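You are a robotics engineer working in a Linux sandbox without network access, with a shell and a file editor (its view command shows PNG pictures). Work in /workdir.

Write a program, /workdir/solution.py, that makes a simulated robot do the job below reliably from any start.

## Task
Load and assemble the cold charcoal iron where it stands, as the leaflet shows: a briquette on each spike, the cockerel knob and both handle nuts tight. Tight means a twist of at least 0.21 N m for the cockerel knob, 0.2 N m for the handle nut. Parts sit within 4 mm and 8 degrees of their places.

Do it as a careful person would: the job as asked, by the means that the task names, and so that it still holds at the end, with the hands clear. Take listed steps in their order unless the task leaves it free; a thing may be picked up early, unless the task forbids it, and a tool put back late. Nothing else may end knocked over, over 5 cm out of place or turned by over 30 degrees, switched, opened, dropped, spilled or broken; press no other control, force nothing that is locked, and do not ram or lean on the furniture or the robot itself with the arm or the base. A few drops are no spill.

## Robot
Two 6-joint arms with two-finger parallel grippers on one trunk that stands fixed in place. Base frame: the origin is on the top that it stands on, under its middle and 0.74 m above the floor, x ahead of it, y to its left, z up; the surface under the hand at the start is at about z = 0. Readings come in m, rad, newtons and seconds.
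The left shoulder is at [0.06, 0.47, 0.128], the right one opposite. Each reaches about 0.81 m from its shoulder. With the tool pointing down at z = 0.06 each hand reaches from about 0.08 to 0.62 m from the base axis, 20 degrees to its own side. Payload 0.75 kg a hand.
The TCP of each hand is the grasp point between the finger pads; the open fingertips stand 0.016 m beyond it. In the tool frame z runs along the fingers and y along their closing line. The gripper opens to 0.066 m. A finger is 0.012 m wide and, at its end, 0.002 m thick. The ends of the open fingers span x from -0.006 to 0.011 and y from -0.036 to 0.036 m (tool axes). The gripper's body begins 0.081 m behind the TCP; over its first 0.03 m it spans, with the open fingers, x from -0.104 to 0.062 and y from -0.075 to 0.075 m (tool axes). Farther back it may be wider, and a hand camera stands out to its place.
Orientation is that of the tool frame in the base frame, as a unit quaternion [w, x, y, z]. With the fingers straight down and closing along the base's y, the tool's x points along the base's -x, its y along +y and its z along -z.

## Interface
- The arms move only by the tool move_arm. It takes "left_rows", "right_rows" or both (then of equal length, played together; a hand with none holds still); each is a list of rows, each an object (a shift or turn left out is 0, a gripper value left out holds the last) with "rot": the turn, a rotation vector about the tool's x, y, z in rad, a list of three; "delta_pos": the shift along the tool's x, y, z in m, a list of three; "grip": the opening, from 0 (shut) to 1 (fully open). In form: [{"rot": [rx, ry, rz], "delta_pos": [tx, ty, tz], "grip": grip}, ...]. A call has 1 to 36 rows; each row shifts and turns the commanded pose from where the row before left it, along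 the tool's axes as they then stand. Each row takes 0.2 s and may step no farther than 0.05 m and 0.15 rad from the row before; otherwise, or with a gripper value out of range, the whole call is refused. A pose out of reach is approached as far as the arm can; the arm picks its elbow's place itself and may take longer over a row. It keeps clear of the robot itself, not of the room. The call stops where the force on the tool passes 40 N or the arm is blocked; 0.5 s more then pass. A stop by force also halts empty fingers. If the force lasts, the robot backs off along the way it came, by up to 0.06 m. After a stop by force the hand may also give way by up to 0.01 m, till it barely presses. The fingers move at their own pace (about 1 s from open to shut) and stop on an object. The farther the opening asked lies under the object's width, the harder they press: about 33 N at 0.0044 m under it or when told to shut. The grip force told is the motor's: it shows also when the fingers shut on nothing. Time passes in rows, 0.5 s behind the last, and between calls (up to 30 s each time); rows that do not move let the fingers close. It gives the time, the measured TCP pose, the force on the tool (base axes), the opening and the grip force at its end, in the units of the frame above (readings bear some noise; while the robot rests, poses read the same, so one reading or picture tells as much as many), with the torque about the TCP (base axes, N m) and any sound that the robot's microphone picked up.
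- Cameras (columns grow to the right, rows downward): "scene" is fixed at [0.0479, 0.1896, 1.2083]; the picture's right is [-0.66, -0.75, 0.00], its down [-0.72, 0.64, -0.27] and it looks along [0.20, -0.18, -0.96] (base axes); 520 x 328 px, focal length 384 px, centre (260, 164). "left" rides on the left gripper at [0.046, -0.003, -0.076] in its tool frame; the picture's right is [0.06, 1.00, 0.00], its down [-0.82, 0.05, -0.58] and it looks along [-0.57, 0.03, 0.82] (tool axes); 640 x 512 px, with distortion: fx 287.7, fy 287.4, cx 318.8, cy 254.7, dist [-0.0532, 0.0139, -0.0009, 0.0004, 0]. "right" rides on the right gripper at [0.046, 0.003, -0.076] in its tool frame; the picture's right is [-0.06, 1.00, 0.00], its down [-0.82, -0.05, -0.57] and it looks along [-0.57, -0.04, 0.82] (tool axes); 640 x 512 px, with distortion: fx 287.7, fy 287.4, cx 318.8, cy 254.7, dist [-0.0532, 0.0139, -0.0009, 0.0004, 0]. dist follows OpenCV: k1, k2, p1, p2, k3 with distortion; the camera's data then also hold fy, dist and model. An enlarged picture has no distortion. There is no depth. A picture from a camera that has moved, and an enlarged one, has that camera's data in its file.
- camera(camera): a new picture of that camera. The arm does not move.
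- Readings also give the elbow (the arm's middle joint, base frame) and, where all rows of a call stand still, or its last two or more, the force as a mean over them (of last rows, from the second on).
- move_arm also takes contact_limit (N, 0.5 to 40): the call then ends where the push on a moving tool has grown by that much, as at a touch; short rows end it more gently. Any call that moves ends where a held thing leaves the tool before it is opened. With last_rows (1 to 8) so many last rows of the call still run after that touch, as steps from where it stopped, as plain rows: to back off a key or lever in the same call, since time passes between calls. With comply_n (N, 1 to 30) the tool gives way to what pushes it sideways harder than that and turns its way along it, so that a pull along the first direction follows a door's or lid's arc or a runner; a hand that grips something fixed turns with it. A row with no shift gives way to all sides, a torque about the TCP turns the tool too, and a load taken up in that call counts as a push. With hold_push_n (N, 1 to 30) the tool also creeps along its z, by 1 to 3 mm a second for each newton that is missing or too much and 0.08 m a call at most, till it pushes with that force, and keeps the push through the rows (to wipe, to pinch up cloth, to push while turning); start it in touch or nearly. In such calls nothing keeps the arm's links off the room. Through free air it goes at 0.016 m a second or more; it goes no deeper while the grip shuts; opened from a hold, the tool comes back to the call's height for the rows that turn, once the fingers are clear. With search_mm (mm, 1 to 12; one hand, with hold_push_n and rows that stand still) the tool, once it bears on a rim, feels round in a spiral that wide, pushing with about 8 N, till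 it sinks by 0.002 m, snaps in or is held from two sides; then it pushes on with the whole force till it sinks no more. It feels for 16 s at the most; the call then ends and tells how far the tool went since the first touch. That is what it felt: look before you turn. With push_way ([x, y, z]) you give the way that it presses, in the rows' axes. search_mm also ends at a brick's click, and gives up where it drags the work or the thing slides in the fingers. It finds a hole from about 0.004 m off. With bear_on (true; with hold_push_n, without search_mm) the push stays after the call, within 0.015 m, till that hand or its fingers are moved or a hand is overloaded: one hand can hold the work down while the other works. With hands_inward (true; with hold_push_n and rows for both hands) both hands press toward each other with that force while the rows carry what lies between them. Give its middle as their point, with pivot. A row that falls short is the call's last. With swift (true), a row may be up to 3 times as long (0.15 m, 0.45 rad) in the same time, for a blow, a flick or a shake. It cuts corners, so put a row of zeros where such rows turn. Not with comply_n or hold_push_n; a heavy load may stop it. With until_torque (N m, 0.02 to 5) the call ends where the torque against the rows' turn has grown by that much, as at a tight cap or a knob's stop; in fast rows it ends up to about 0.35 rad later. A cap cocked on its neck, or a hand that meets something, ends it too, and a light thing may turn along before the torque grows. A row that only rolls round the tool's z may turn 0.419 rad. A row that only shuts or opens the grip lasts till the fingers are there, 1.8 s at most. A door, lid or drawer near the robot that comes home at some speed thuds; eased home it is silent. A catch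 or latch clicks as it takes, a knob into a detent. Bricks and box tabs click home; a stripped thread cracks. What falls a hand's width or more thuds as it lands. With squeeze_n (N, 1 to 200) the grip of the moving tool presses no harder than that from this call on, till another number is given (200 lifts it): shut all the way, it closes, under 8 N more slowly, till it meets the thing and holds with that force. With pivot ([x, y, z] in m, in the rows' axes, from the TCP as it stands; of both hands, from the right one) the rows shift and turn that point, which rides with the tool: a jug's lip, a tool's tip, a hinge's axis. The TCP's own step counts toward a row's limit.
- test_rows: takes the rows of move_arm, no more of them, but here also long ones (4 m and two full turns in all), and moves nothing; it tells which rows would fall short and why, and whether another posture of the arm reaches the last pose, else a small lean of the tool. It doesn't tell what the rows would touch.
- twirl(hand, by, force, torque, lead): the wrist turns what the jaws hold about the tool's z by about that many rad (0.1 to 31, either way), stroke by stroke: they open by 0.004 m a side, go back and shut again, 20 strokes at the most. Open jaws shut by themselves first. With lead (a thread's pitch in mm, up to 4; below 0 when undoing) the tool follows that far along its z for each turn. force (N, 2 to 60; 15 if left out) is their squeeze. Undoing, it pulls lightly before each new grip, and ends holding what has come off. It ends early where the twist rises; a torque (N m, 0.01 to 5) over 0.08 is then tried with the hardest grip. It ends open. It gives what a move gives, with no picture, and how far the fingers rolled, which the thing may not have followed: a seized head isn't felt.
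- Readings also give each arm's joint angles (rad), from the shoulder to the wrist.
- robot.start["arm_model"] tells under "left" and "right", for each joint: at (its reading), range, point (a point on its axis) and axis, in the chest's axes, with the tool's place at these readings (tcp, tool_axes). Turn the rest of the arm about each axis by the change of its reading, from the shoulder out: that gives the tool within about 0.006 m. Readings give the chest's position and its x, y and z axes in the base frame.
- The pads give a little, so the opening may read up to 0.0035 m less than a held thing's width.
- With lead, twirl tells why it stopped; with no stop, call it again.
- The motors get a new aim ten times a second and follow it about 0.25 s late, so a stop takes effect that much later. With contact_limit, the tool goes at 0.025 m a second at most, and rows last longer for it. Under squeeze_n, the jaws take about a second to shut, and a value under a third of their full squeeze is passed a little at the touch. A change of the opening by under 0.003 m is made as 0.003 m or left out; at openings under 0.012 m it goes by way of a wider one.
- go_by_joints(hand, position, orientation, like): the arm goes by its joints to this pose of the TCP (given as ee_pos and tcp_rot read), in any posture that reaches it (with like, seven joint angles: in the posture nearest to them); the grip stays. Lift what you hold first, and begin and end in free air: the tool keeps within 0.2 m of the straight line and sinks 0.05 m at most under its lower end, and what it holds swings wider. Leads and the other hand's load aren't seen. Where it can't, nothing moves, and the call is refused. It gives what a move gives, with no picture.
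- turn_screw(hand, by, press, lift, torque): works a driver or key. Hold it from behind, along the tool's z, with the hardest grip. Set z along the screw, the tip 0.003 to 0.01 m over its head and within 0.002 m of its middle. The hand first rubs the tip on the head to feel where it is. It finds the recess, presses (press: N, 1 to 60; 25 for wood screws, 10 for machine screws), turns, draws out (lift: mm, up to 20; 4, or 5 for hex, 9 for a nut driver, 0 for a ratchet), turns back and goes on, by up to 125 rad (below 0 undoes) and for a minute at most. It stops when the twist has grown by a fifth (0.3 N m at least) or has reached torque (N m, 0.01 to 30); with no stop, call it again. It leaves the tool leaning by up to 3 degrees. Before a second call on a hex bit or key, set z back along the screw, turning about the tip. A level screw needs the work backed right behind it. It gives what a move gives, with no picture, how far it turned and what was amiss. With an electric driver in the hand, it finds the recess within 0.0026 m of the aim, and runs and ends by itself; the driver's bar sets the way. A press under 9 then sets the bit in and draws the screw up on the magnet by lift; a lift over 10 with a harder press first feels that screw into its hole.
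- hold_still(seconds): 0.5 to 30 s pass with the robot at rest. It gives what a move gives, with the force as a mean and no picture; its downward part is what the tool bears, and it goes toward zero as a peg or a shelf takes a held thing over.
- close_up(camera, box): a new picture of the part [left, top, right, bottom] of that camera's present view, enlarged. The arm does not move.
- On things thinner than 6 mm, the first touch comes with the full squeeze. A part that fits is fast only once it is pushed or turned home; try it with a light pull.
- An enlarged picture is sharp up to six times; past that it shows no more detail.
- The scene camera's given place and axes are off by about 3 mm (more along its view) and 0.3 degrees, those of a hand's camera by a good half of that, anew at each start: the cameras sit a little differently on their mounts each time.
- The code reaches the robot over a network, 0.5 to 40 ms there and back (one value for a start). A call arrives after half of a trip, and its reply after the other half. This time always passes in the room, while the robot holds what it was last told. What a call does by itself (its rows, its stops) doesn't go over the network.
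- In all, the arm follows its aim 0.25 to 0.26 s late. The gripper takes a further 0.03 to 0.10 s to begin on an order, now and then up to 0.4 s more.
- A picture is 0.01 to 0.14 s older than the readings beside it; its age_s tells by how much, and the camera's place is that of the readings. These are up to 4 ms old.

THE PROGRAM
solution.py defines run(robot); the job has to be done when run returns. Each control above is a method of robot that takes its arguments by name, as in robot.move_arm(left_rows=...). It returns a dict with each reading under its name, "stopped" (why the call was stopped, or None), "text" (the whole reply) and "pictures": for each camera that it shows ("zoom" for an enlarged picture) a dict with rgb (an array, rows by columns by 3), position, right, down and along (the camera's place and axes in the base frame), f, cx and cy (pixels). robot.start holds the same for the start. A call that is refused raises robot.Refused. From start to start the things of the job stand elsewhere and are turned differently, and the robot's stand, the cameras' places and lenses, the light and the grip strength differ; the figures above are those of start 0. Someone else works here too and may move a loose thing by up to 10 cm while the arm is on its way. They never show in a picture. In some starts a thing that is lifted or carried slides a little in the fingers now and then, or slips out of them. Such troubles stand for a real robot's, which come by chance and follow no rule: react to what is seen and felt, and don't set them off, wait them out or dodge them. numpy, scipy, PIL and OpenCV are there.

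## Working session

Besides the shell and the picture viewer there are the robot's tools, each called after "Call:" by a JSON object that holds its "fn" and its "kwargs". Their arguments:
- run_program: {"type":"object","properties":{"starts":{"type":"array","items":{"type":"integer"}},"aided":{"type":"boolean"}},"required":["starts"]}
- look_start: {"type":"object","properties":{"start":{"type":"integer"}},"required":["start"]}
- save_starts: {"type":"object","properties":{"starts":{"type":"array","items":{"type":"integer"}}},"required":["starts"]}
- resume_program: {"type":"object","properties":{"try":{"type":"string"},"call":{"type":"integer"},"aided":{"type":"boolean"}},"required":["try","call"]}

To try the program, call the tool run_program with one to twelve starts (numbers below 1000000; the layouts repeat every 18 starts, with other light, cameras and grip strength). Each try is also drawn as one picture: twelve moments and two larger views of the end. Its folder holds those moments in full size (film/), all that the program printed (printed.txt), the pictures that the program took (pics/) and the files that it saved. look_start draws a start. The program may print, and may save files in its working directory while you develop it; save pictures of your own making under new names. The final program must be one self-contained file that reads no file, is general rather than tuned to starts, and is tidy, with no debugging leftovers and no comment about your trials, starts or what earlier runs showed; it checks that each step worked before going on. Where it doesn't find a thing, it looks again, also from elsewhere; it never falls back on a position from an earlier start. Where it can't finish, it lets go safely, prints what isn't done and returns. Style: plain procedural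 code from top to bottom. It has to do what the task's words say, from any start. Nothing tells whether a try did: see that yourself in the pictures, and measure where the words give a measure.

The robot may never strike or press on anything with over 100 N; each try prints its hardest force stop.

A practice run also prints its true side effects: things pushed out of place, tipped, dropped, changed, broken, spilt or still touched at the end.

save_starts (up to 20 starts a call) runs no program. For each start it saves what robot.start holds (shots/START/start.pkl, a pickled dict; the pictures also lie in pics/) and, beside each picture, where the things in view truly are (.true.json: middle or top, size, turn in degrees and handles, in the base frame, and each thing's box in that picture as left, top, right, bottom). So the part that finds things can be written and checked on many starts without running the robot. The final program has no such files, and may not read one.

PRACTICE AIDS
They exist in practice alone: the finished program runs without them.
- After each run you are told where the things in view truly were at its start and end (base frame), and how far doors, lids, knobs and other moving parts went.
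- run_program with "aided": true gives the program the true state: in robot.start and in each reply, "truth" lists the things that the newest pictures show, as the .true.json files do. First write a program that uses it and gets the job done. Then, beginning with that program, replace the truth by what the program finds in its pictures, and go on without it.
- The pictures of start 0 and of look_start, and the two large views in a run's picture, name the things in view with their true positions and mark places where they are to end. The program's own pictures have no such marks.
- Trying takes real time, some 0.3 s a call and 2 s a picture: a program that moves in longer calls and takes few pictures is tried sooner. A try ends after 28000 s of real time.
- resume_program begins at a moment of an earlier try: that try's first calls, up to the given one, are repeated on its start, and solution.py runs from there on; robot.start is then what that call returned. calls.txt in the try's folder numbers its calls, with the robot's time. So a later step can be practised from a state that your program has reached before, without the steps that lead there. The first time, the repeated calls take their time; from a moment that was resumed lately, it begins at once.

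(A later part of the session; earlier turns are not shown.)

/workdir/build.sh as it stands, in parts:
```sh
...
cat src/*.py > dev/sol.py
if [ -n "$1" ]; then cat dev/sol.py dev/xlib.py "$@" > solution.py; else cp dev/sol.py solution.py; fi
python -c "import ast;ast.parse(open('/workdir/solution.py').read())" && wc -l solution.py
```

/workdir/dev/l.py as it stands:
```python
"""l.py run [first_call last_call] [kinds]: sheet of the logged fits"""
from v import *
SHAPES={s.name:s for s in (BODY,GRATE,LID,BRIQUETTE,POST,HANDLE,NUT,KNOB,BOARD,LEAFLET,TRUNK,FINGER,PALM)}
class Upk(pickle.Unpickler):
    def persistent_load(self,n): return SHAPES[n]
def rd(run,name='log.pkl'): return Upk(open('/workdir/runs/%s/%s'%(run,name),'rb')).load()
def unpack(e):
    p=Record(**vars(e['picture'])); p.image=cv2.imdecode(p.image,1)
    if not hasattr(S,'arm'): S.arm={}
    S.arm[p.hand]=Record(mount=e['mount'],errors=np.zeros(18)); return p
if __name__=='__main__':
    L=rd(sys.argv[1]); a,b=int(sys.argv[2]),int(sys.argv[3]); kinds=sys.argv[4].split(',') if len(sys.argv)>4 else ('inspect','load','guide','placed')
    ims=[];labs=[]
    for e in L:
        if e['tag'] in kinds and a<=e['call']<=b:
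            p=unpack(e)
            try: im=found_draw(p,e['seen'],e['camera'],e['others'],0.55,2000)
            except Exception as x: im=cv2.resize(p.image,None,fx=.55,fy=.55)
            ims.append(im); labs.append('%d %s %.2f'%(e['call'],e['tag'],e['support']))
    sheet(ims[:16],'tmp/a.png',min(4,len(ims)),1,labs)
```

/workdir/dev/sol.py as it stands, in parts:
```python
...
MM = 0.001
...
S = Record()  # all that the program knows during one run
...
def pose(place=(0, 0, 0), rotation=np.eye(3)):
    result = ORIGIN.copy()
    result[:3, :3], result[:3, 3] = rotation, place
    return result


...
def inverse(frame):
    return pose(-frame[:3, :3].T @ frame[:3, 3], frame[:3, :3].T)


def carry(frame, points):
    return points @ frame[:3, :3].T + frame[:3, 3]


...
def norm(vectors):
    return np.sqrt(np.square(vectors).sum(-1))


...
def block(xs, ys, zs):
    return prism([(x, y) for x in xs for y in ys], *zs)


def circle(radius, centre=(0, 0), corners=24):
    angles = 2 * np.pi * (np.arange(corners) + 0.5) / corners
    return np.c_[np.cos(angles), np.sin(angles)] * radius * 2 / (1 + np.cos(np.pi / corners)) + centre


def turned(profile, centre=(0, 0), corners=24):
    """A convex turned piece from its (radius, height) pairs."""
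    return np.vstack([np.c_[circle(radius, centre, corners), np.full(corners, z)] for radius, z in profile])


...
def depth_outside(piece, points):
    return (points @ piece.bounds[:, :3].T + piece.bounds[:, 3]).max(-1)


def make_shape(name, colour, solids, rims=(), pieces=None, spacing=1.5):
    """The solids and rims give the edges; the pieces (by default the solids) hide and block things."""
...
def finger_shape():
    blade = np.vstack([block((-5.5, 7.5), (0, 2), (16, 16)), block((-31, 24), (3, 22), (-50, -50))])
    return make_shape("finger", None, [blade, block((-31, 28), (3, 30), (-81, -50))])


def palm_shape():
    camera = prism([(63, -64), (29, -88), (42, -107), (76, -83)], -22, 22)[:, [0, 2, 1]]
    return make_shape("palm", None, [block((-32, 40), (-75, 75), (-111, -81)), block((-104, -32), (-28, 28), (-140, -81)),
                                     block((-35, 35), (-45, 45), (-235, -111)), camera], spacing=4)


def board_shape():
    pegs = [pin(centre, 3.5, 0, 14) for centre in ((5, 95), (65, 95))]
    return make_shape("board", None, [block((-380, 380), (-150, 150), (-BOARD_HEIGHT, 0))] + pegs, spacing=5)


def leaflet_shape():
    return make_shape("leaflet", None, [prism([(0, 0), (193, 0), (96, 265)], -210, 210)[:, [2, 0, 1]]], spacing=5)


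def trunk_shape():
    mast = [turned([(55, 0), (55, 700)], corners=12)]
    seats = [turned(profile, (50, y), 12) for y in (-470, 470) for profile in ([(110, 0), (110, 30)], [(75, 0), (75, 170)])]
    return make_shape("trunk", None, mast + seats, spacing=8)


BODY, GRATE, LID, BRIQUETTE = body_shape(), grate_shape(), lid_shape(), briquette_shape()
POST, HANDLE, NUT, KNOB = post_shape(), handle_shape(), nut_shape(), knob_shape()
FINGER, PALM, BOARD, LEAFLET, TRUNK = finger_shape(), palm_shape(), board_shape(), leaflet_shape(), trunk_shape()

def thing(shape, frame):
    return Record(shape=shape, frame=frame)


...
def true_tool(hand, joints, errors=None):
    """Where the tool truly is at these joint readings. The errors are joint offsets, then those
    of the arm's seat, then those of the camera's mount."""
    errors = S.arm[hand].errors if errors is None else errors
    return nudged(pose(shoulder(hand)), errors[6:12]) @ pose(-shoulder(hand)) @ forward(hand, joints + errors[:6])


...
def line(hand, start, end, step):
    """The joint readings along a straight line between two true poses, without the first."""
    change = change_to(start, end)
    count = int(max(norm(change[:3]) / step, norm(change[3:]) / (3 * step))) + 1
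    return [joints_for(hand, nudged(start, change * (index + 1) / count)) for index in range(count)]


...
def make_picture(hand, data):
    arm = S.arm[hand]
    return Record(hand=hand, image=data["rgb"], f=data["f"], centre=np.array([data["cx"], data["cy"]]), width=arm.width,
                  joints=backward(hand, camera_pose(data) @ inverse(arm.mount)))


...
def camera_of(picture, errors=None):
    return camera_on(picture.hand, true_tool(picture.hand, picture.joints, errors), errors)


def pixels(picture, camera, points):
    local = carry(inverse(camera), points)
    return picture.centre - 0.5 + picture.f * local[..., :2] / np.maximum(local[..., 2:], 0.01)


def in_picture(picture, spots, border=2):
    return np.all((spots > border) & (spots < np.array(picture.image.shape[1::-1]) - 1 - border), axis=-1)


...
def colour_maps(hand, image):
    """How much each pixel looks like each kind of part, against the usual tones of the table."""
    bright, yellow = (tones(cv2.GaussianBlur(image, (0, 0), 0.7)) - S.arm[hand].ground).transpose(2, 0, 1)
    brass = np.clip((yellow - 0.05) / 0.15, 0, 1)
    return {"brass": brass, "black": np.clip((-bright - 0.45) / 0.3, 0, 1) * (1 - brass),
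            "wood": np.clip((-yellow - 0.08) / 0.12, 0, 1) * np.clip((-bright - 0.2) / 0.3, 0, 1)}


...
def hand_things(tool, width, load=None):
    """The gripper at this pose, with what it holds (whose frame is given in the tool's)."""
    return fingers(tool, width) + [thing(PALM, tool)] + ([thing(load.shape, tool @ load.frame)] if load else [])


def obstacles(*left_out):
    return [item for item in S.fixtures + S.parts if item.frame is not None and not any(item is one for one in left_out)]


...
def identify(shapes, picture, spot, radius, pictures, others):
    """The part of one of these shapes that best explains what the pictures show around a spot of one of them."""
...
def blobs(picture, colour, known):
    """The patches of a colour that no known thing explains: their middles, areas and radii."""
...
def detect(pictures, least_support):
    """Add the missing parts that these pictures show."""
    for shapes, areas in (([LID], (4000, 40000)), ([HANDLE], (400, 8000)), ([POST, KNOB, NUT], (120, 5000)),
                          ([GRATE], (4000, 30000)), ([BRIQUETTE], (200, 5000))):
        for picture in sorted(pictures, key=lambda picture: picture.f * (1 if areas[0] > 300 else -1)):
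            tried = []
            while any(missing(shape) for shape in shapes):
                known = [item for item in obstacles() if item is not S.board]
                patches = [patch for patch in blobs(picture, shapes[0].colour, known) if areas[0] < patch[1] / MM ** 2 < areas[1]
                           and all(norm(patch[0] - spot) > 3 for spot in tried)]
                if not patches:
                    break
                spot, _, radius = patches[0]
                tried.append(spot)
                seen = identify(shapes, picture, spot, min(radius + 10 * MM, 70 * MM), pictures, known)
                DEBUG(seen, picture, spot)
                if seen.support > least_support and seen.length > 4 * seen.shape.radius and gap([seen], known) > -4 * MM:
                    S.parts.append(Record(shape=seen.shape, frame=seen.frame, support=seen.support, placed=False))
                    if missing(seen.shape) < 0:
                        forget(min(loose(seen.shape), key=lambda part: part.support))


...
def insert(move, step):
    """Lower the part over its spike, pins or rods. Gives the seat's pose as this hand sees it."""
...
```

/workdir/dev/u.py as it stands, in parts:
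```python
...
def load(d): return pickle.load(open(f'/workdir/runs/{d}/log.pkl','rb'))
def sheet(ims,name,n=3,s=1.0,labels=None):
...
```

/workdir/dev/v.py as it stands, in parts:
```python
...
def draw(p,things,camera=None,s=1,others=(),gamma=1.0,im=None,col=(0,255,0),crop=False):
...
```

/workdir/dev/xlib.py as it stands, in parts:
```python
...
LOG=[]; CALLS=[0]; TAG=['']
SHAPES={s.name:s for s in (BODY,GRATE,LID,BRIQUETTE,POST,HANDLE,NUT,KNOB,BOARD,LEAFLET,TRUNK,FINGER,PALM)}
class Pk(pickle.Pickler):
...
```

```bash
cd /workdir && export OMP_NUM_THREADS=1 OPENBLAS_NUM_THREADS=1 && cat > dev/ttray.py <<'E'
from l import *
TRAY=make_shape('tray',None,[block((-145,145),(-109,109),(0,60))],spacing=5)
for run in sys.argv[1:]:
    L=rd(run); n,st=rd(run,'ck_s.pkl'); b=st['body'].frame[:3,3]
    tray=thing(TRAY,pose((b[0]+0.055,b[1]+0.502,0))); best=(1,0)
    for e in L:
        if e['tag']=='follow' and e['hand']=='left':
            for q in list(e['path'][::2])+[e['end']]:
                T=true_tool('left',q,st['arm']['left'].errors)
                if T[1,3]>b[1]+0.15:
                    g=min(depth_outside(TRAY.pieces[0],carry(inverse(tray.frame)@t.frame,t.shape.skin)).min() for t in hand_things(T,0.04))
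                    if g<best[0]: best=(g,e['call'],T[:3,3]*1000)
    print(run,'%.0f'%(best[0]*1000),best[1:])
E
python dev/ttray.py 030_start31 028_start4 028_start14 028_start10 030_start30 030_start33 030_start20; grep MOVE runs/030_start31/detail.txt | cut -c1-120; python - <<'E'
import cv2,numpy as np,glob
F=sorted(glob.glob('/workdir/runs/030_start31/film/*.png')); ims=[cv2.imread(f) for f in F]; print(ims[0].shape)
h,w=ims[0].shape[:2]; x0,x1,y0,y1=int(w*.18),int(w*.45),0,int(h*.36)
c=[cv2.resize(i[y0:y1,x0:x1],None,fx=2.2*520/w,fy=2.2*520/w,interpolation=cv2.INTER_CUBIC) for i in ims]
for i,f in zip(c,F):
    cv2.putText(i,f.split('/')[-1],(3,14),0,.5,(0,0,255),1)
    for y in range(0,i.shape[0],50): cv2.line(i,(0,y),(i.shape[1],y),(0,255,255),1)
    for x in range(0,i.shape[1],50): cv2.line(i,(x,0),(x,i.shape[0]),(0,255,255),1)
cv2.imwrite('/workdir/tmp/a.png',np.vstack([np.hstack(c[k:k+4]) for k in (0,4,8)]))
E
```

```text
030_start31 -30 (326, array([384.48, 286.31,  32.87]))
028_start4 4 (382, array([443.77, 264.5 ,  55.03]))
028_start14 7 (544, array([440.6 , 235.98,  56.33]))
028_start10 20 (343, array([405.98, 286.09,  69.5 ]))
030_start30 12 (347, array([388.93, 284.4 ,  28.45]))
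030_start33 71 (92, array([222.21, 240.7 ,  55.35]))
030_start20 30 (330, array([450.6 , 206.06,  27.15]))
[85] MOVE grate left pitch 18 cost 0.9 [253. 197.   8.] tilt 0 FINAL
[116] MOVE briquette right pitch 0 cost 2.1 [ 213. -386.   29.] tilt 0 FINAL
[143] MOVE briquette right pitch -18 cost 1.7 [ 173. -293.   21.] tilt 0 FINAL
[163] MOVE briquette right pitch 12 cost 0.8 [  93. -277.   20.] tilt 0 FINAL
[186] MOVE briquette right pitch 6 cost 0.4 [ 266. -296.   29.] tilt 0 FINAL
[204] MOVE briquette right pitch 0 cost 0.5 [ 308. -223.   29.] tilt 0 FINAL
[227] MOVE briquette right pitch 6 cost 0.4 [ 248. -223.   29.] tilt 0 FINAL
[258] MOVE lid left pitch 25 cost 2.7 [418. 198.   8.] tilt 0 FINAL
[279] MOVE lid left pitch 25 cost 2.8 [418. 198.   8.] tilt 0 FINAL
[308] MOVE knob left pitch -82 cost 12.2 [463.  21.  22.] tilt 110 -> [380. 280.] tilt 30
[328] MOVE knob left pitch 0 cost 4.9 [382. 277.  16.] tilt 0 -> [140. -60.] tilt 0
[330] MOVE knob left pitch 0 cost 4.8 [385. 284.  16.] tilt 0 -> [140. -60.] tilt 0
[347] MOVE knob right pitch 0 cost 3.1 [143. -61.   8.] tilt 0 FINAL
[597] MOVE post right pitch -25 cost 0.9 [ 483. -211.   36.] tilt 0 FINAL
[620] MOVE post right pitch -6 cost 0.2 [ 409. -150.   36.] tilt 0 FINAL
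[644] MOVE handle right pitch 0 cost 1.3 [ 383. -282.   18.] tilt 0 FINAL
[675] MOVE nut right pitch 37 cost 7.2 [ 473. -143.   16.] tilt 1 -> [260. 140.] tilt 0
[696] MOVE nut left pitch 0 cost 2.4 [261. 141.  16.] tilt 0 FINAL
[853] MOVE nut right pitch 0 cost 2.1 [ 431. -358.   16.] tilt 1 FINAL
(400, 640, 3)
```

View /workdir/tmp/a.png

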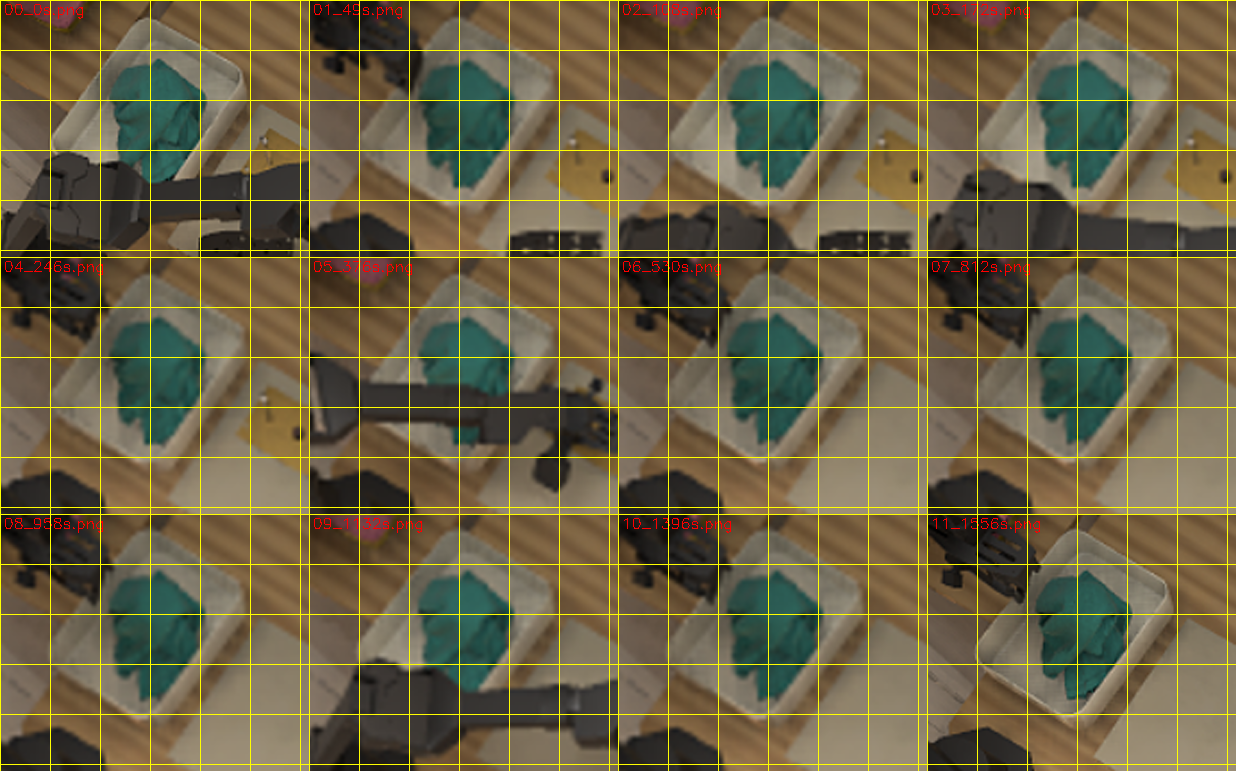

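```bash
cd /workdir && export OMP_NUM_THREADS=1 OPENBLAS_NUM_THREADS=1 && ls runs/030_start25/pics | wc -l; ls runs/030_start25/pics | sed -n '1,6p;60,70p'; python - <<'E'
import sys
sys.path.insert(0,'dev')
from l import *
n,st=rd('030_start25','ck_s.pkl'); print([(p.shape.name,(p.frame[:3,3]*1000).round().tolist(),round(p.support,2)) for p in st['parts']])
n,st=rd('030_start25','ck_0.pkl'); print([((p.frame[:3,3]*1000).round().tolist(),round(p.support,2)) for p in st['parts'] if p.shape is BRIQUETTE])
L=pickle.load(open('runs/012_start0/log.pkl','rb')); print(len(L),[(e['tag'],list(e.keys())) for e in L[:2]], set(e['tag'] for e in L))
E
cat runs/030_start25/pics/$(ls runs/030_start25/pics | grep json | sed -n 30p); sed -n 1,30p dev/t10.py 2>/dev/null | cut -c1-160
```

```text
512
000_left.json
000_left.png
000_right.json
000_right.png
000_scene.json
000_scene.png
050_zoom.png
051_zoom.json
051_zoom.png
052_zoom.json
052_zoom.png
057_zoom.json
057_zoom.png
060_zoom.json
060_zoom.png
062_zoom.json
062_zoom.png
[('lid', [426.0, 195.0, 8.0], np.float64(0.98)), ('handle', [440.0, -278.0, 18.0], np.float64(0.99)), ('post', [413.0, -6.0, 35.0], np.float64(0.95)), ('post', [476.0, -139.0, 36.0], np.float64(0.94)), ('knob', [491.0, 6.0, 23.0], np.float64(0.96)), ('nut', [485.0, -219.0, 16.0], np.float64(0.96)), ('nut', [440.0, -347.0, 16.0], np.float64(0.96)), ('grate', [251.0, 237.0, 8.0], np.float64(0.97)), ('briquette', [496.0, -363.0, 29.0], np.float64(0.98)), ('briquette', [288.0, -276.0, 29.0], np.float64(0.99)), ('briquette', [313.0, -352.0, 29.0], np.float64(0.99)), ('briquette', [252.0, -423.0, 29.0], np.float64(0.99)), ('briquette', [254.0, -350.0, 29.0], np.float64(0.99))]
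[([496.0, -363.0, 29.0], np.float64(0.98)), ([288.0, -276.0, 29.0], np.float64(0.99)), ([313.0, -352.0, 29.0], np.float64(0.99)), ([252.0, -423.0, 29.0], np.float64(0.99)), ([254.0, -350.0, 29.0], np.float64(0.99)), ([137.0, -285.0, 21.0], np.float64(0.99))]
53 [('cal', ['tag', 'picture', 'errors', 'ground']), ('cal', ['tag', 'picture', 'errors', 'ground'])] {'state', 'cal', 'part', 'wide'}
{"position": [0.2296, -0.2578, 0.3417], "right": [0.0589, 0.9975, -0.0386], "down": [0.9808, -0.0506, 0.1881], "along": [0.1857, -0.0489, -0.9814], "f": 546.7, "cx": 637.6, "cy": 508.4, "age_s": 0.04}from v import *
L=restore('runs/012_start%s/log.pkl'%sys.argv[1])
W=[e['picture'] for e in L if e['tag']=='wide']
ims=[]
for p in W:
    ims.append(cv2.resize(p.image,None,fx=.75,fy=.75,interpolation=cv2.INTER_AREA))
print(W[0].image.shape,W[0].f)
rows=[np.hstack(ims[i:i+3]) for i in (0,3,6)]
cv2.imwrite('tmp/a.png',np.vstack(rows)[...,::-1])
```

```bash
cd /workdir && export OMP_NUM_THREADS=1 OPENBLAS_NUM_THREADS=1 && ls runs/030_start25/pics | grep png | tr '\n' ' ' | cut -c1-600; python - <<'E'
import sys
sys.path.insert(0,'dev')
from l import *
n,st=rd('030_start25','ck_0.pkl')
for k,v in st.items(): setattr(S,k,v)
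L=rd('030_start25'); ims=[]; labs=[]
P=np.array([.137,-.285,.021])
for e in L:
    if e['tag']=='view' and e['call']<175:
        p=Record(**vars(e['picture'])); p.image=cv2.imdecode(p.image,1)
        c=camera_of(p); uv=pixels(p,c,P)
        if in_picture(p,uv) and p.f<400:
            im=p.image.copy(); cv2.circle(im,tuple(uv.astype(int)),40,(0,255,0),1); ims.append(cv2.resize(im,None,fx=.7,fy=.7)); labs.append('%d %s'%(e['call'],p.hand))
sheet(ims[:6],'tmp/a.png',3,1,labs); print(labs)
E
```

```text
000_left.png 000_right.png 000_scene.png 004_zoom.png 007_zoom.png 010_zoom.png 012_zoom.png 015_zoom.png 018_zoom.png 020_zoom.png 023_zoom.png 025_zoom.png 028_zoom.png 029_zoom.png 030_zoom.png 031_zoom.png 033_zoom.png 034_zoom.png 035_zoom.png 036_zoom.png 039_zoom.png 040_zoom.png 041_zoom.png 042_zoom.png 044_zoom.png 045_zoom.png 046_zoom.png 047_zoom.png 049_zoom.png 050_zoom.png 051_zoom.png 052_zoom.png 057_zoom.png 060_zoom.png 062_zoom.png 065_zoom.png 067_zoom.png 070_zoom.png 072_zoom.png 075_zoom.png 077_zoom.png 080_zoom.png 081_zoom.png 082_zoom.png 083_zoom.png 085_zoom.png 
['109 right', '136 right', '151 right']
```

View /workdir/tmp/a.png

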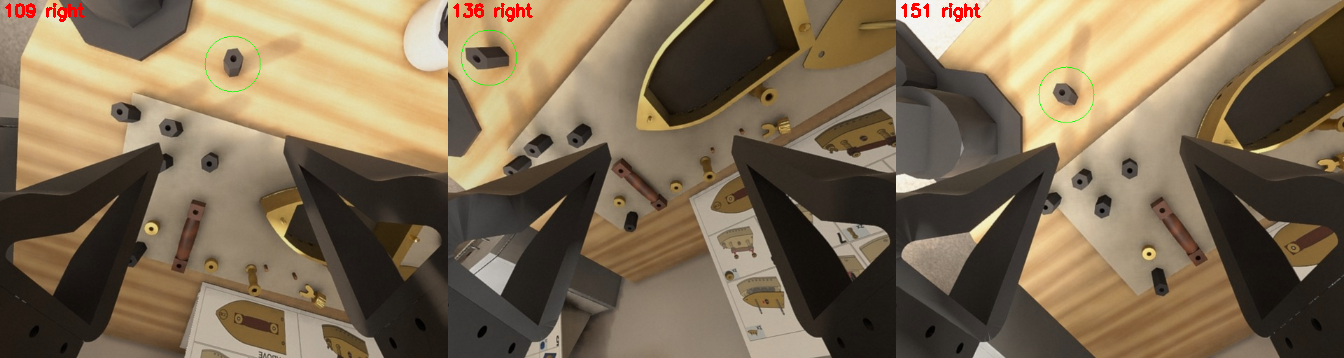

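```bash
cd /workdir && export OMP_NUM_THREADS=1 OPENBLAS_NUM_THREADS=1 && cat > dev/td.py <<'E'
from l import *
import sol
def load_pics(run,st,last):
    P=[]; 
    for f in sorted(glob.glob('runs/%s/pics/*_zoom.json'%run)):
        k=int(f.split('/')[-1][:3])
        if k>last: break
        d=json.load(open(f)); d['rgb']=cv2.imread(f[:-4]+'png')[...,::-1].copy(); h='right' if k<=52 else 'left'
        S.arm[h].width=0.066; p=make_picture(h,d); p.k=k; P.append(p)
    return P
if __name__=='__main__':
    n,st=rd('030_start25','ck_s.pkl')
    for k,v in st.items(): setattr(S,k,v)
    X=np.array([.137,-.285,.021]); ims=[]; labs=[]
    for p in load_pics('030_start25',st,52):
        c=camera_of(p); uv=pixels(p,c,X)
        if in_picture(p,uv) and p.k>27:
            known=[o for o in obstacles() if o is not S.board]
            B=[(s,a/MM**2,r) for s,a,r in blobs(p,'black',known) if norm(s-uv)<40*p.f/270]
            print(p.k,p.f,uv,[(s.round(),round(a)) for s,a,r in B],S.arm['right'].ground)
            for s,a,r in B:
                t=identify([BRIQUETTE],p,s,r+10*MM,[p],known); print('   ',t.support,t.length)
            m=colour_maps('right',p.image)['black']; u,v=uv.astype(int); w=int(40*p.f/270)
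            cr=lambda im: cv2.resize(im[max(v-w,0):v+w,max(u-w,0):u+w],(200,200))
            ims+=[cr(p.image),cr(np.dstack([m*255]*3).astype(np.uint8))]; labs+=[str(p.k),'']
    sheet(ims,'tmp/a.png',6,1,labs)
E
python dev/td.py
```

```text
49 273.0 [293.78 100.98] [(array([293.,  95.]), 87), (array([301., 114.]), 75)] [5.   0.03]
    0.9653409742804376 0.1738005969519534
    0.9633938500873995 0.17379689029774648
50 546.7 [586.99 203.34] [(array([584., 191.]), 86), (array([607., 221.]), 99)] [5.   0.03]
    0.9870604846445946 0.17406457941149123
    0.9861567869480361 0.17403762359656633
```

View /workdir/tmp/a.png

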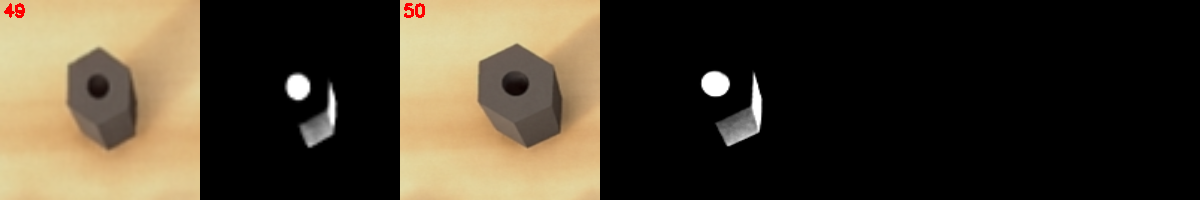

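```bash
cd /workdir && export OMP_NUM_THREADS=1 OPENBLAS_NUM_THREADS=1 && python - <<'E'
def sub(f,a,b):
    s=open(f).read(); assert s.count(a)==1,(f,a,s.count(a)); open(f,'w').write(s.replace(a,b))
sub('src/42_search.py','''    brass = np.clip((yellow - 0.05)''','''    bright = bright - max(np.percentile(bright, 70) - 0.15, 0)  # the exposure varies
    brass = np.clip((yellow - 0.05)''')
sub('src/62_find.py','([BRIQUETTE], (200, 5000))','([BRIQUETTE], (80, 5000))')
sub('src/20_shapes.py','''def trunk_shape():''','''def tray_shape():
    corners = [(x, y) for x in (-84, 84) for y in (-120, 120)]
    return make_shape("tray", None, [np.vstack([turned([(25, 60), (12, 0)], corner, 12) for corner in corners])],
                      pieces=[block((-112, 112), (-148, 148), (0, 70))], spacing=5)


def trunk_shape():''')
sub('src/20_shapes.py','''FINGER, PALM, BOARD, LEAFLET, TRUNK = finger_shape(), palm_shape(), board_shape(), leaflet_shape(), trunk_shape()''','''FINGER, PALM, TRUNK = finger_shape(), palm_shape(), trunk_shape()
BOARD, LEAFLET, TRAY = board_shape(), leaflet_shape(), tray_shape()''')
for f in ('dev/xlib.py','dev/l.py','dev/v.py'):
    s=open(f).read().replace('LEAFLET,TRUNK','LEAFLET,TRAY,TRUNK'); open(f,'w').write(s)
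E
cat > dev/te.py <<'E'
from l import *
from td import load_pics
import sol
def pics(run):
    n,st=rd(run,'ck_s.pkl')
    for k,v in st.items(): setattr(S,k,v)
    P=[]
    for f in sorted(glob.glob('runs/%s/pics/*_zoom.json'%run)):
        k=int(f.split('/')[-1].split('_')[0])
        if k>n: continue
        d=json.load(open(f)); d['rgb']=cv2.imread(f[:-4]+'png')[...,::-1].copy(); d['k']=k; P.append(d)
    P.sort(key=lambda d:d['k']); out=[]; h='right'; wide=[]
    for i,d in enumerate(P):
        if i+3<len(P) and all(P[i+j]['k']==d['k']+j for j in (1,2,3)) and d['f']<400:
            h='right' if len(wide)<5 else 'left'; S.arm[h].width=0.066
            g=[make_picture(h,x) for x in P[i:i+4]]; wide.append(g[0]); out+=g
    return wide,out
if __name__=='__main__':
    ims=[]
    for run in sys.argv[1:]:
        wide,P=pics(run); guess=S.body.frame@pose(np.array([-502,55,-8])*MM)
        t=thing(TRAY,guess); V=[p for p in wide if p.hand=='left']
        for p in V: ims.append(cv2.resize(draw(p,[t]),None,fx=.5,fy=.5))
    sheet(ims,'tmp/a.png',4,1,['']*len(ims))
E
python dev/te.py 030_start31 030_start21
```

```text
Traceback (most recent call last):
  File "/workdir/dev/te.py", line 24, in <module>
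    sheet(ims,'tmp/a.png',4,1,['']*len(ims))
    ~~~~~^^^^^^^^^^^^^^^^^^^^^^^^^^^^^^^^^^^
  File "/workdir/dev/u.py", line 5, in sheet
    H=max(i.shape[0] for i in ims); W=max(i.shape[1] for i in ims)
ValueError: max() iterable argument is empty
```

View /workdir/tmp/a.png

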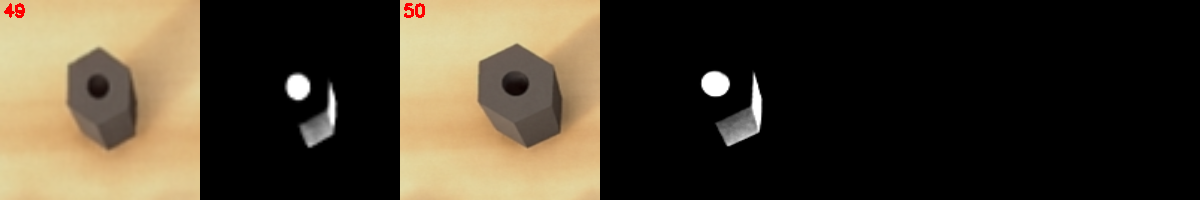

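```bash
cd /workdir && for k in 31 21 25; do ls runs/030_start$k/pics | grep zoom.png | sed 's/_zoom.png//' | sort -n | head -56 | tr '\n' ' '; echo; grep -c close_up runs/030_start$k/calls.txt; ls runs/030_start$k/pics/*.png | wc -l; grep -n "checkpoint s" runs/030_start$k/detail.txt; done; grep close_up runs/030_start31/calls.txt | head -56 | awk '{printf "%s ",$1}'
```

```text
004 008 011 014 017 020 024 027 029 032 033 034 035 037 038 039 040 043 044 045 046 048 049 050 051 053 054 055 056 061 064 066 069 072 074 077 079 082 084 085 086 087 090 091 092 093 095 096 097 098 100 101 102 103 106 115 
197
200
1:[85] checkpoint s
004 007 010 012 015 020 023 025 028 030 031 032 033 036 037 038 039 041 042 043 044 047 048 049 050 052 053 054 055 059 062 065 067 070 072 075 077 080 082 083 084 085 087 088 089 090 093 094 095 096 098 099 100 101 104 112 
192
195
1:[84] checkpoint s
004 007 010 012 015 018 020 023 025 028 029 030 031 033 034 035 036 039 040 041 042 044 045 046 047 049 050 051 052 057 060 062 065 067 070 072 075 077 080 081 082 083 085 086 087 088 090 091 092 093 095 096 097 098 102 103 
253
256
1:[83] checkpoint s
3 6 8 10 12 14 17 19 21 23 24 25 26 28 29 30 31 33 34 35 36 38 39 40 41 43 44 45 46 49 51 53 55 57 59 61 63 65 67 68 69 70 72 73 74 75 77 78 79 80 82 83 84 85 87 96 
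```

```bash
cd /workdir && export OMP_NUM_THREADS=1 OPENBLAS_NUM_THREADS=1 && python - <<'E'
s=open('dev/te.py').read()
a=s.index("    for f in sorted(glob"); b=s.index("    P.sort(")
s=s[:a]+'''    calls=[int(l.split()[0]) for l in open('runs/%s/calls.txt'%run) if 'close_up' in l]
    for k,f in zip(calls,sorted(glob.glob('runs/%s/pics/*_zoom.json'%run),key=lambda f:int(f.split('/')[-1].split('_')[0]))):
        if k>n: break
        d=json.load(open(f)); d['rgb']=cv2.imread(f[:-4]+'png')[...,::-1].copy(); d['k']=k; P.append(d)
'''+s[b:]
open('dev/te.py','w').write(s)
E
python dev/te.py 030_start31 030_start21
```

```text
(no output)
```

View /workdir/tmp/a.png

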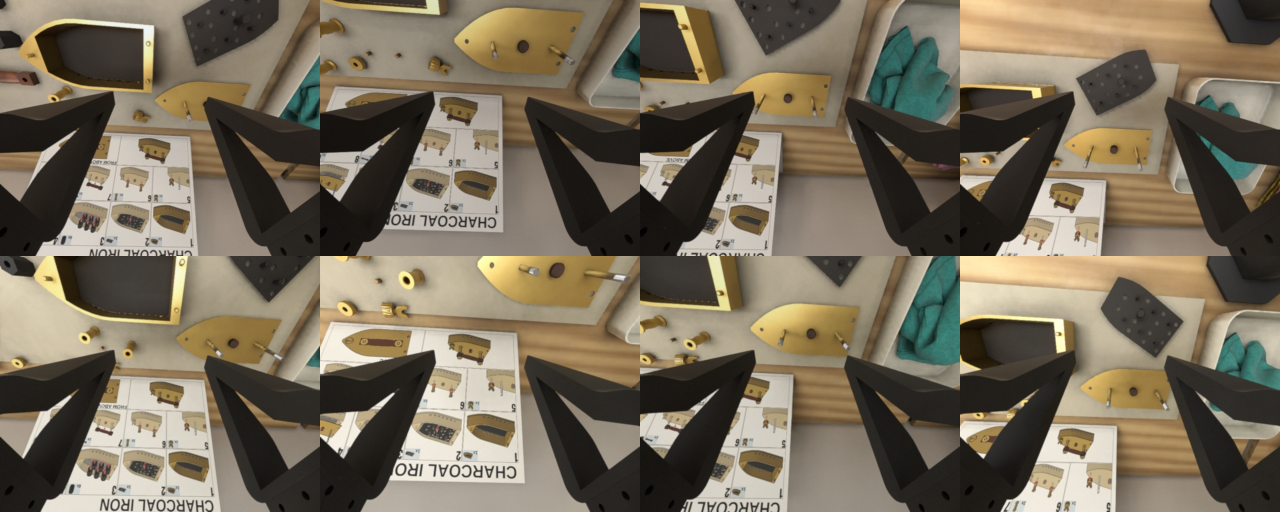

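```bash
cd /workdir && ls && wc -l src/*.py && cat build.sh && cat src/10_base.py src/20_shapes.py
```

```text
build.sh
dev
pics
runs
shots
solution.py
src
start0
tmp
   87 src/10_base.py
  223 src/20_shapes.py
  183 src/30_arm.py
  146 src/40_vision.py
   89 src/42_search.py
   59 src/45_calib.py
   90 src/50_moves.py
  107 src/60_survey.py
  162 src/62_find.py
  211 src/70_plan.py
  265 src/80_handle.py
  123 src/85_screw.py
   94 src/88_recover.py
  121 src/90_main.py
 1960 total
#!/bin/bash
# build.sh [experiment]: concatenates the sources (and an experiment that overrides run) into solution.py
cd /workdir
cat src/*.py > dev/sol.py
if [ -n "$1" ]; then cat dev/sol.py dev/xlib.py "$@" > solution.py; else cp dev/sol.py solution.py; fi
python -c "import ast;ast.parse(open('/workdir/solution.py').read())" && wc -l solution.py
"""Load and assemble the charcoal iron: grate, briquettes, lid, knob, posts, handle, nuts."""
import math
from types import SimpleNamespace as Record

import cv2
import numpy as np
from scipy import linalg, ndimage
from scipy.spatial import ConvexHull
from scipy.spatial.transform import Rotation

MM = 0.001
DEG = np.pi / 180
EX, EY, EZ = np.eye(3)
ORIGIN = np.eye(4)
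HANDS = ("right", "left")
S = Record()  # all that the program knows during one run


class Trouble(Exception):
    """A step did not go as planned."""


# ---------------------------------------------------------------- poses

def turn(vector):
    """The rotation matrix of a rotation vector."""
    return cv2.Rodrigues(np.array(vector, float))[0]


def turn_of(matrix):
    """The rotation vector of a rotation matrix."""
    return Rotation.from_matrix(matrix[:3, :3]).as_rotvec()


def pose(place=(0, 0, 0), rotation=np.eye(3)):
    result = ORIGIN.copy()
    result[:3, :3], result[:3, 3] = rotation, place
    return result


def spin(axis, angle):
    return pose(rotation=turn(axis * angle))


def inverse(frame):
    return pose(-frame[:3, :3].T @ frame[:3, 3], frame[:3, :3].T)


def carry(frame, points):
    return points @ frame[:3, :3].T + frame[:3, 3]


def nudged(frame, change):
    """The pose shifted by change[:3] and turned about its own origin by change[3:]."""
    return pose(frame[:3, 3] + change[:3], turn(change[3:]) @ frame[:3, :3])


def change_to(start, end):
    return np.r_[end[:3, 3] - start[:3, 3], turn_of(end[:3, :3] @ start[:3, :3].T)]


def shifted(frame, shift):
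    return pose(frame[:3, 3] + shift, frame[:3, :3])


def norm(vectors):
    return np.sqrt(np.square(vectors).sum(-1))


def unit(vectors):
    return vectors / (norm(vectors)[..., None] + 1e-12)


def angle_between(one, other):
    return np.arccos(np.clip(unit(one) @ unit(other), -1, 1))


def spread(shift, rotation):
    """The covariance of a pose from its deviations in mm and degrees."""
    return np.diag(np.r_[np.ones(3) * shift * MM, np.ones(3) * rotation * DEG] ** 2)


def tool_pose(place, yaw=0.0, pitch=0.0, roll=0.0):
    """Fingers down; a pitch above 0 swings them towards the hand camera's side."""
    return pose(place, turn(EZ * yaw) @ np.diag([-1.0, 1, -1]) @ turn(EY * pitch) @ turn(EX * roll))




# ---------------------------------------------------------------- shapes (their measures are in mm)

SMOOTH, SHARP, DARK_INSIDE = range(3)  # kinds of edges


def prism(outline, low, high):
    return np.array([(x, y, z) for x, y in outline for z in (low, high)], float)


def block(xs, ys, zs):
    return prism([(x, y) for x in xs for y in ys], *zs)


def circle(radius, centre=(0, 0), corners=24):
    angles = 2 * np.pi * (np.arange(corners) + 0.5) / corners
    return np.c_[np.cos(angles), np.sin(angles)] * radius * 2 / (1 + np.cos(np.pi / corners)) + centre


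def turned(profile, centre=(0, 0), corners=24):
    """A convex turned piece from its (radius, height) pairs."""
    return np.vstack([np.c_[circle(radius, centre, corners), np.full(corners, z)] for radius, z in profile])


def edge_samples(start, end, normal, other_normal, kind, spacing):
    """Rows of: point, direction, the normals of both faces, length, kind."""
    count = max(1, round(norm(end - start) / spacing))
    points = start + np.outer((np.arange(count) + 0.5) / count, end - start)
    rest = np.r_[unit(end - start), normal, other_normal, norm(end - start) / count * MM, kind]
    return np.c_[points * MM, np.tile(rest, (count, 1))]


def hull_edges(points, spacing):
    hull, rows = ConvexHull(points), []
    normals = hull.equations[:, :3]
    for face, corners in enumerate(hull.simplices):
        for corner, other in enumerate(hull.neighbors[face]):
            flatness = normals[face] @ normals[other]
            if other > face and flatness < 1 - 1e-7:
                start, end = points[np.delete(corners, corner)]
                rows.append(edge_samples(start, end, normals[face], normals[other], SHARP if flatness < 0.77 else SMOOTH, spacing))
    return np.vstack(rows)


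def rim(outline, height, facing=1, kind=DARK_INSIDE):
    """The edge of an opening in a level face; the outline runs anticlockwise."""
    points = np.c_[outline, np.full(len(outline), height)][::facing]
    return np.vstack([edge_samples(start, end, EZ * facing, EZ * facing, kind, 2.5)
                      for start, end in zip(points, np.roll(points, -1, axis=0))])


def convex(points):
    """A convex piece as the planes of its faces, more planes that bound its sharp corners, and a ball around it."""
    planes = ConvexHull(points).equations
    planes = planes[np.unique(planes[:, :3].round(4), axis=0, return_index=True)[1]]
    ways = np.vstack([np.c_[unit(circle(1, corners=12)), np.zeros(12)], EZ, -EZ])
    bounds = np.vstack([planes] + [np.c_[ways, -(points @ ways.T).max(0)]] * (len(planes) < 16))
    middle = (points.min(0) + points.max(0)) / 2
    return Record(planes=planes * [1, 1, 1, MM], bounds=bounds * [1, 1, 1, MM], middle=middle * MM,
                  radius=norm(points - middle).max() * MM, corners=points * MM)


def depth_outside(piece, points):
    return (points @ piece.bounds[:, :3].T + piece.bounds[:, 3]).max(-1)


def make_shape(name, colour, solids, rims=(), pieces=None, spacing=1.5):
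    """The solids and rims give the edges; the pieces (by default the solids) hide and block things."""
    hulls, edges = [convex(points) for points in solids], list(rims)
    for points, hull in zip(solids, hulls):
        samples = hull_edges(points, spacing)
        for other in hulls:
            samples = samples if other is hull else samples[depth_outside(other, samples[:, :3]) > 0.05 * MM]
        edges.append(samples)
    corners, edges = np.vstack(solids) * MM, np.vstack(edges)
    skin = np.vstack([corners, edges[:, :3]])
    return Record(name=name, colour=colour, pieces=[convex(points) for points in pieces] if pieces else hulls,
                  corners=corners, radius=norm(corners).max(), edges=edges,
                  middle=(corners.max(0) + corners.min(0)) / 2, half_size=np.ptp(corners, axis=0) / 2,
                  skin=skin[np.unique((skin / (2 * spacing * MM)).round(), axis=0, return_index=True)[1]])


def sole(heel, half_width, nose, nose_half_width):
    """An outline like the iron's. In all of its parts x runs from the lid's knob towards the tip."""
    along = np.linspace(0, 1, 11)
    side = np.c_[np.r_[heel, 25 + (nose - 25) * along],
                 np.r_[half_width, half_width - (half_width - nose_half_width) * along ** 2]]
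    return np.vstack([side * [1, -1], side[::-1]])


def pin(centre, radius, low, high, chamfer=1.3):
    return turned([(radius, low), (radius, high - chamfer), (radius - 0.9 * chamfer, high)], centre, 16)


OUTLINE = sole(-95, 54, 132, 3)
RIM_HEIGHT, FLOOR_HEIGHT, GRATE_TOP, LID_TOP, BOARD_HEIGHT = 66, 12, 9, 3, 8
PINS, STUD, RODS = [(-87, -30), (-87, 30)], (108, 0), [(-58, 0), (58, 0)]
SPIKES, GRATE_KNOB = [(x, y) for x in (-53.5, -11.5, 30.5) for y in (-23, 23)], (9.5, 0)


def body_shape():
    cavity = sole(-79, 48.9, 95, 27)
    pins = [pin(centre, 3.5, RIM_HEIGHT, 77) for centre in PINS] + [pin(STUD, 2.95, RIM_HEIGHT, 81)]
    walls = [prism([OUTLINE[k - 1], OUTLINE[k], cavity[k - 1], cavity[k]], 0, RIM_HEIGHT) for k in range(len(cavity))]
    shape = make_shape("body", "brass", [prism(OUTLINE, 0, RIM_HEIGHT)] + pins, [rim(cavity, RIM_HEIGHT)],
                       walls + pins + [prism(OUTLINE, 0, FLOOR_HEIGHT)], 3)
    shape.edges = shape.edges[shape.edges[:, 2] > 4 * MM]
    return shape


def grate_shape():
    plate = prism(sole(-77.5, 47.1, 81.5, 32.5), 6, GRATE_TOP)
    spikes = [pin(centre, 3, GRATE_TOP, 28, 2) for centre in SPIKES]
    knob = [turned([(4, GRATE_TOP), (4, 33)], GRATE_KNOB), turned([(4, 33), (7, 34), (7, 48.6), (5.7, 50)], GRATE_KNOB)]
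    holes = [(x, y) for x in (-68.5, -32.5, 9.5) for y in (-34, -12, 12, 34)] + [(51.5, -12), (51.5, 12)]
    return make_shape("grate", "black", [plate, turned([(2, 0), (2, 6)], corners=4)] + spikes + knob,
                      [rim(circle(4.4, centre, 12), GRATE_TOP, kind=SHARP) for centre in holes], spacing=2.5)


def lid_shape():
    rods = [pin(centre, 4, LID_TOP, 95) for centre in RODS]
    holes = [circle(4.5, centre) for centre in PINS] + [circle(4.1, STUD)]
    return make_shape("lid", "brass", [prism(OUTLINE, 0, LID_TOP), turned([(10, 9), (10, 21), (8, 23)])] + rods,
                      [rim(hole, LID_TOP, kind=SHARP) for hole in holes], spacing=3)


def briquette_shape():
    corners = [(14.2 * np.sin(k * 60 * DEG), 14.2 * np.cos(k * 60 * DEG)) for k in range(6)]
    return make_shape("briquette", "black", [prism(corners, -21, 21)], [rim(circle(4.5), 21 * up, up) for up in (1, -1)])


def post_shape():
    flanges = [turned([(11, 27.5 * up), (11, 24 * up), (10.6, 23.1 * up), (7.5, 20.5 * up)]) for up in (1, -1)]
    shaft = [turned([(7.5, -20.5), (7.5, 20.5)]), turned([(7.5, -7.4), (8.4, -4.4), (8.4, 4.4), (7.5, 7.4)])]
    return make_shape("post", "brass", flanges + shaft, [rim(circle(5.5), 27.5 * up, up, SHARP) for up in (1, -1)])


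def handle_shape():
    ends = [block((44 * way, 72 * way), (-13, 13), (-10, 10)) for way in (1, -1)]
    grip = turned([(11.6, -44), (13.5, -25), (13.9, 0), (13.5, 25), (11.6, 44)])[:, ::-1] * [1, 1, 0.72]
    return make_shape("handle", "wood", ends + [grip],
                      [rim(circle(5, centre), 10 * up, up) for centre in RODS for up in (1, -1)], spacing=2)


def nut_shape():
    return make_shape("nut", "brass", [turned([(13.05, -2.4), (13.05, 7.2), (12.45, 8)]), turned([(9, -8), (9, -2.4)])],
                      [rim(circle(4.55), 8 * up, up) for up in (1, -1)])


def knob_shape():
    base = turned([(12.2, -8), (12.9, -7), (12.9, 7.8), (11.4, 9.4)])
    outlines = [[(-3.6, 9.4), (3.7, 9.4), (2.6, 13.5), (-2.4, 13.5)],
                [(-2.4, 13.5), (2.6, 13.5), (9.2, 17.9), (10.7, 23.8), (-3.5, 23.8), (-12.6, 21.7), (-8.8, 16.2)],
                [(-12.6, 21.7), (-3.5, 23.8), (-6, 30.8), (-11, 33.9), (-13.8, 30)],
                [(3.3, 23.8), (10.7, 23.8), (11.2, 30), (11, 35.7), (6.8, 35.7)], [(11.2, 29.8), (14.1, 30.7), (11.1, 33)]]
    cockerel = [prism(outline, -2.6, 2.6)[:, [0, 2, 1]] for outline in outlines]
    return make_shape("knob", "brass", [base] + cockerel, [rim(circle(4.3), -8, -1, SHARP)])


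def finger_shape():
    blade = np.vstack([block((-5.5, 7.5), (0, 2), (16, 16)), block((-31, 24), (3, 22), (-50, -50))])
    return make_shape("finger", None, [blade, block((-31, 28), (3, 30), (-81, -50))])


def palm_shape():
    camera = prism([(63, -64), (29, -88), (42, -107), (76, -83)], -22, 22)[:, [0, 2, 1]]
    return make_shape("palm", None, [block((-32, 40), (-75, 75), (-111, -81)), block((-104, -32), (-28, 28), (-140, -81)),
                                     block((-35, 35), (-45, 45), (-235, -111)), camera], spacing=4)


def board_shape():
    pegs = [pin(centre, 3.5, 0, 14) for centre in ((5, 95), (65, 95))]
    return make_shape("board", None, [block((-380, 380), (-150, 150), (-BOARD_HEIGHT, 0))] + pegs, spacing=5)


def leaflet_shape():
    return make_shape("leaflet", None, [prism([(0, 0), (193, 0), (96, 265)], -210, 210)[:, [2, 0, 1]]], spacing=5)


def tray_shape():
    corners = [(x, y) for x in (-84, 84) for y in (-120, 120)]
    return make_shape("tray", None, [np.vstack([turned([(25, 60), (12, 0)], corner, 12) for corner in corners])],
                      pieces=[block((-112, 112), (-148, 148), (0, 70))], spacing=5)


def trunk_shape():
    mast = [turned([(55, 0), (55, 700)], corners=12)]
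    seats = [turned(profile, (50, y), 12) for y in (-470, 470) for profile in ([(110, 0), (110, 30)], [(75, 0), (75, 170)])]
    return make_shape("trunk", None, mast + seats, spacing=8)


BODY, GRATE, LID, BRIQUETTE = body_shape(), grate_shape(), lid_shape(), briquette_shape()
POST, HANDLE, NUT, KNOB = post_shape(), handle_shape(), nut_shape(), knob_shape()
FINGER, PALM, TRUNK = finger_shape(), palm_shape(), trunk_shape()
BOARD, LEAFLET, TRAY = board_shape(), leaflet_shape(), tray_shape()


def thing(shape, frame):
    return Record(shape=shape, frame=frame)


def fingers(tool, width):
    return [thing(FINGER, tool @ np.diag([1.0, way, 1, 1]) @ pose(EY * width / 2)) for way in (1, -1)]


def gap(movers, others, enough=40 * MM):
    """The least distance between two lists of things (a little under the true one, at most enough)."""
    places = np.array([other.frame[:3, 3] for other in others]).reshape(-1, 3)
    radii = np.array([other.shape.radius for other in others])
    for mover in movers:
        for index in np.flatnonzero(norm(places - mover.frame[:3, 3]) < mover.shape.radius + radii + enough):
            for one, two in ((mover, others[index]), (others[index], mover)):
                points = carry(inverse(two.frame) @ one.frame, one.shape.skin)
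                points = points[(np.abs(points - two.shape.middle) < two.shape.half_size + max(enough, 0)).all(1)]
                for piece in two.shape.pieces if len(points) else ():
                    enough = min(enough, depth_outside(piece, points).min())
        enough = min(enough, lowest(mover))
    return enough


def lowest(item):
    return (item.shape.corners @ item.frame[2, :3]).min() + item.frame[2, 3]
```

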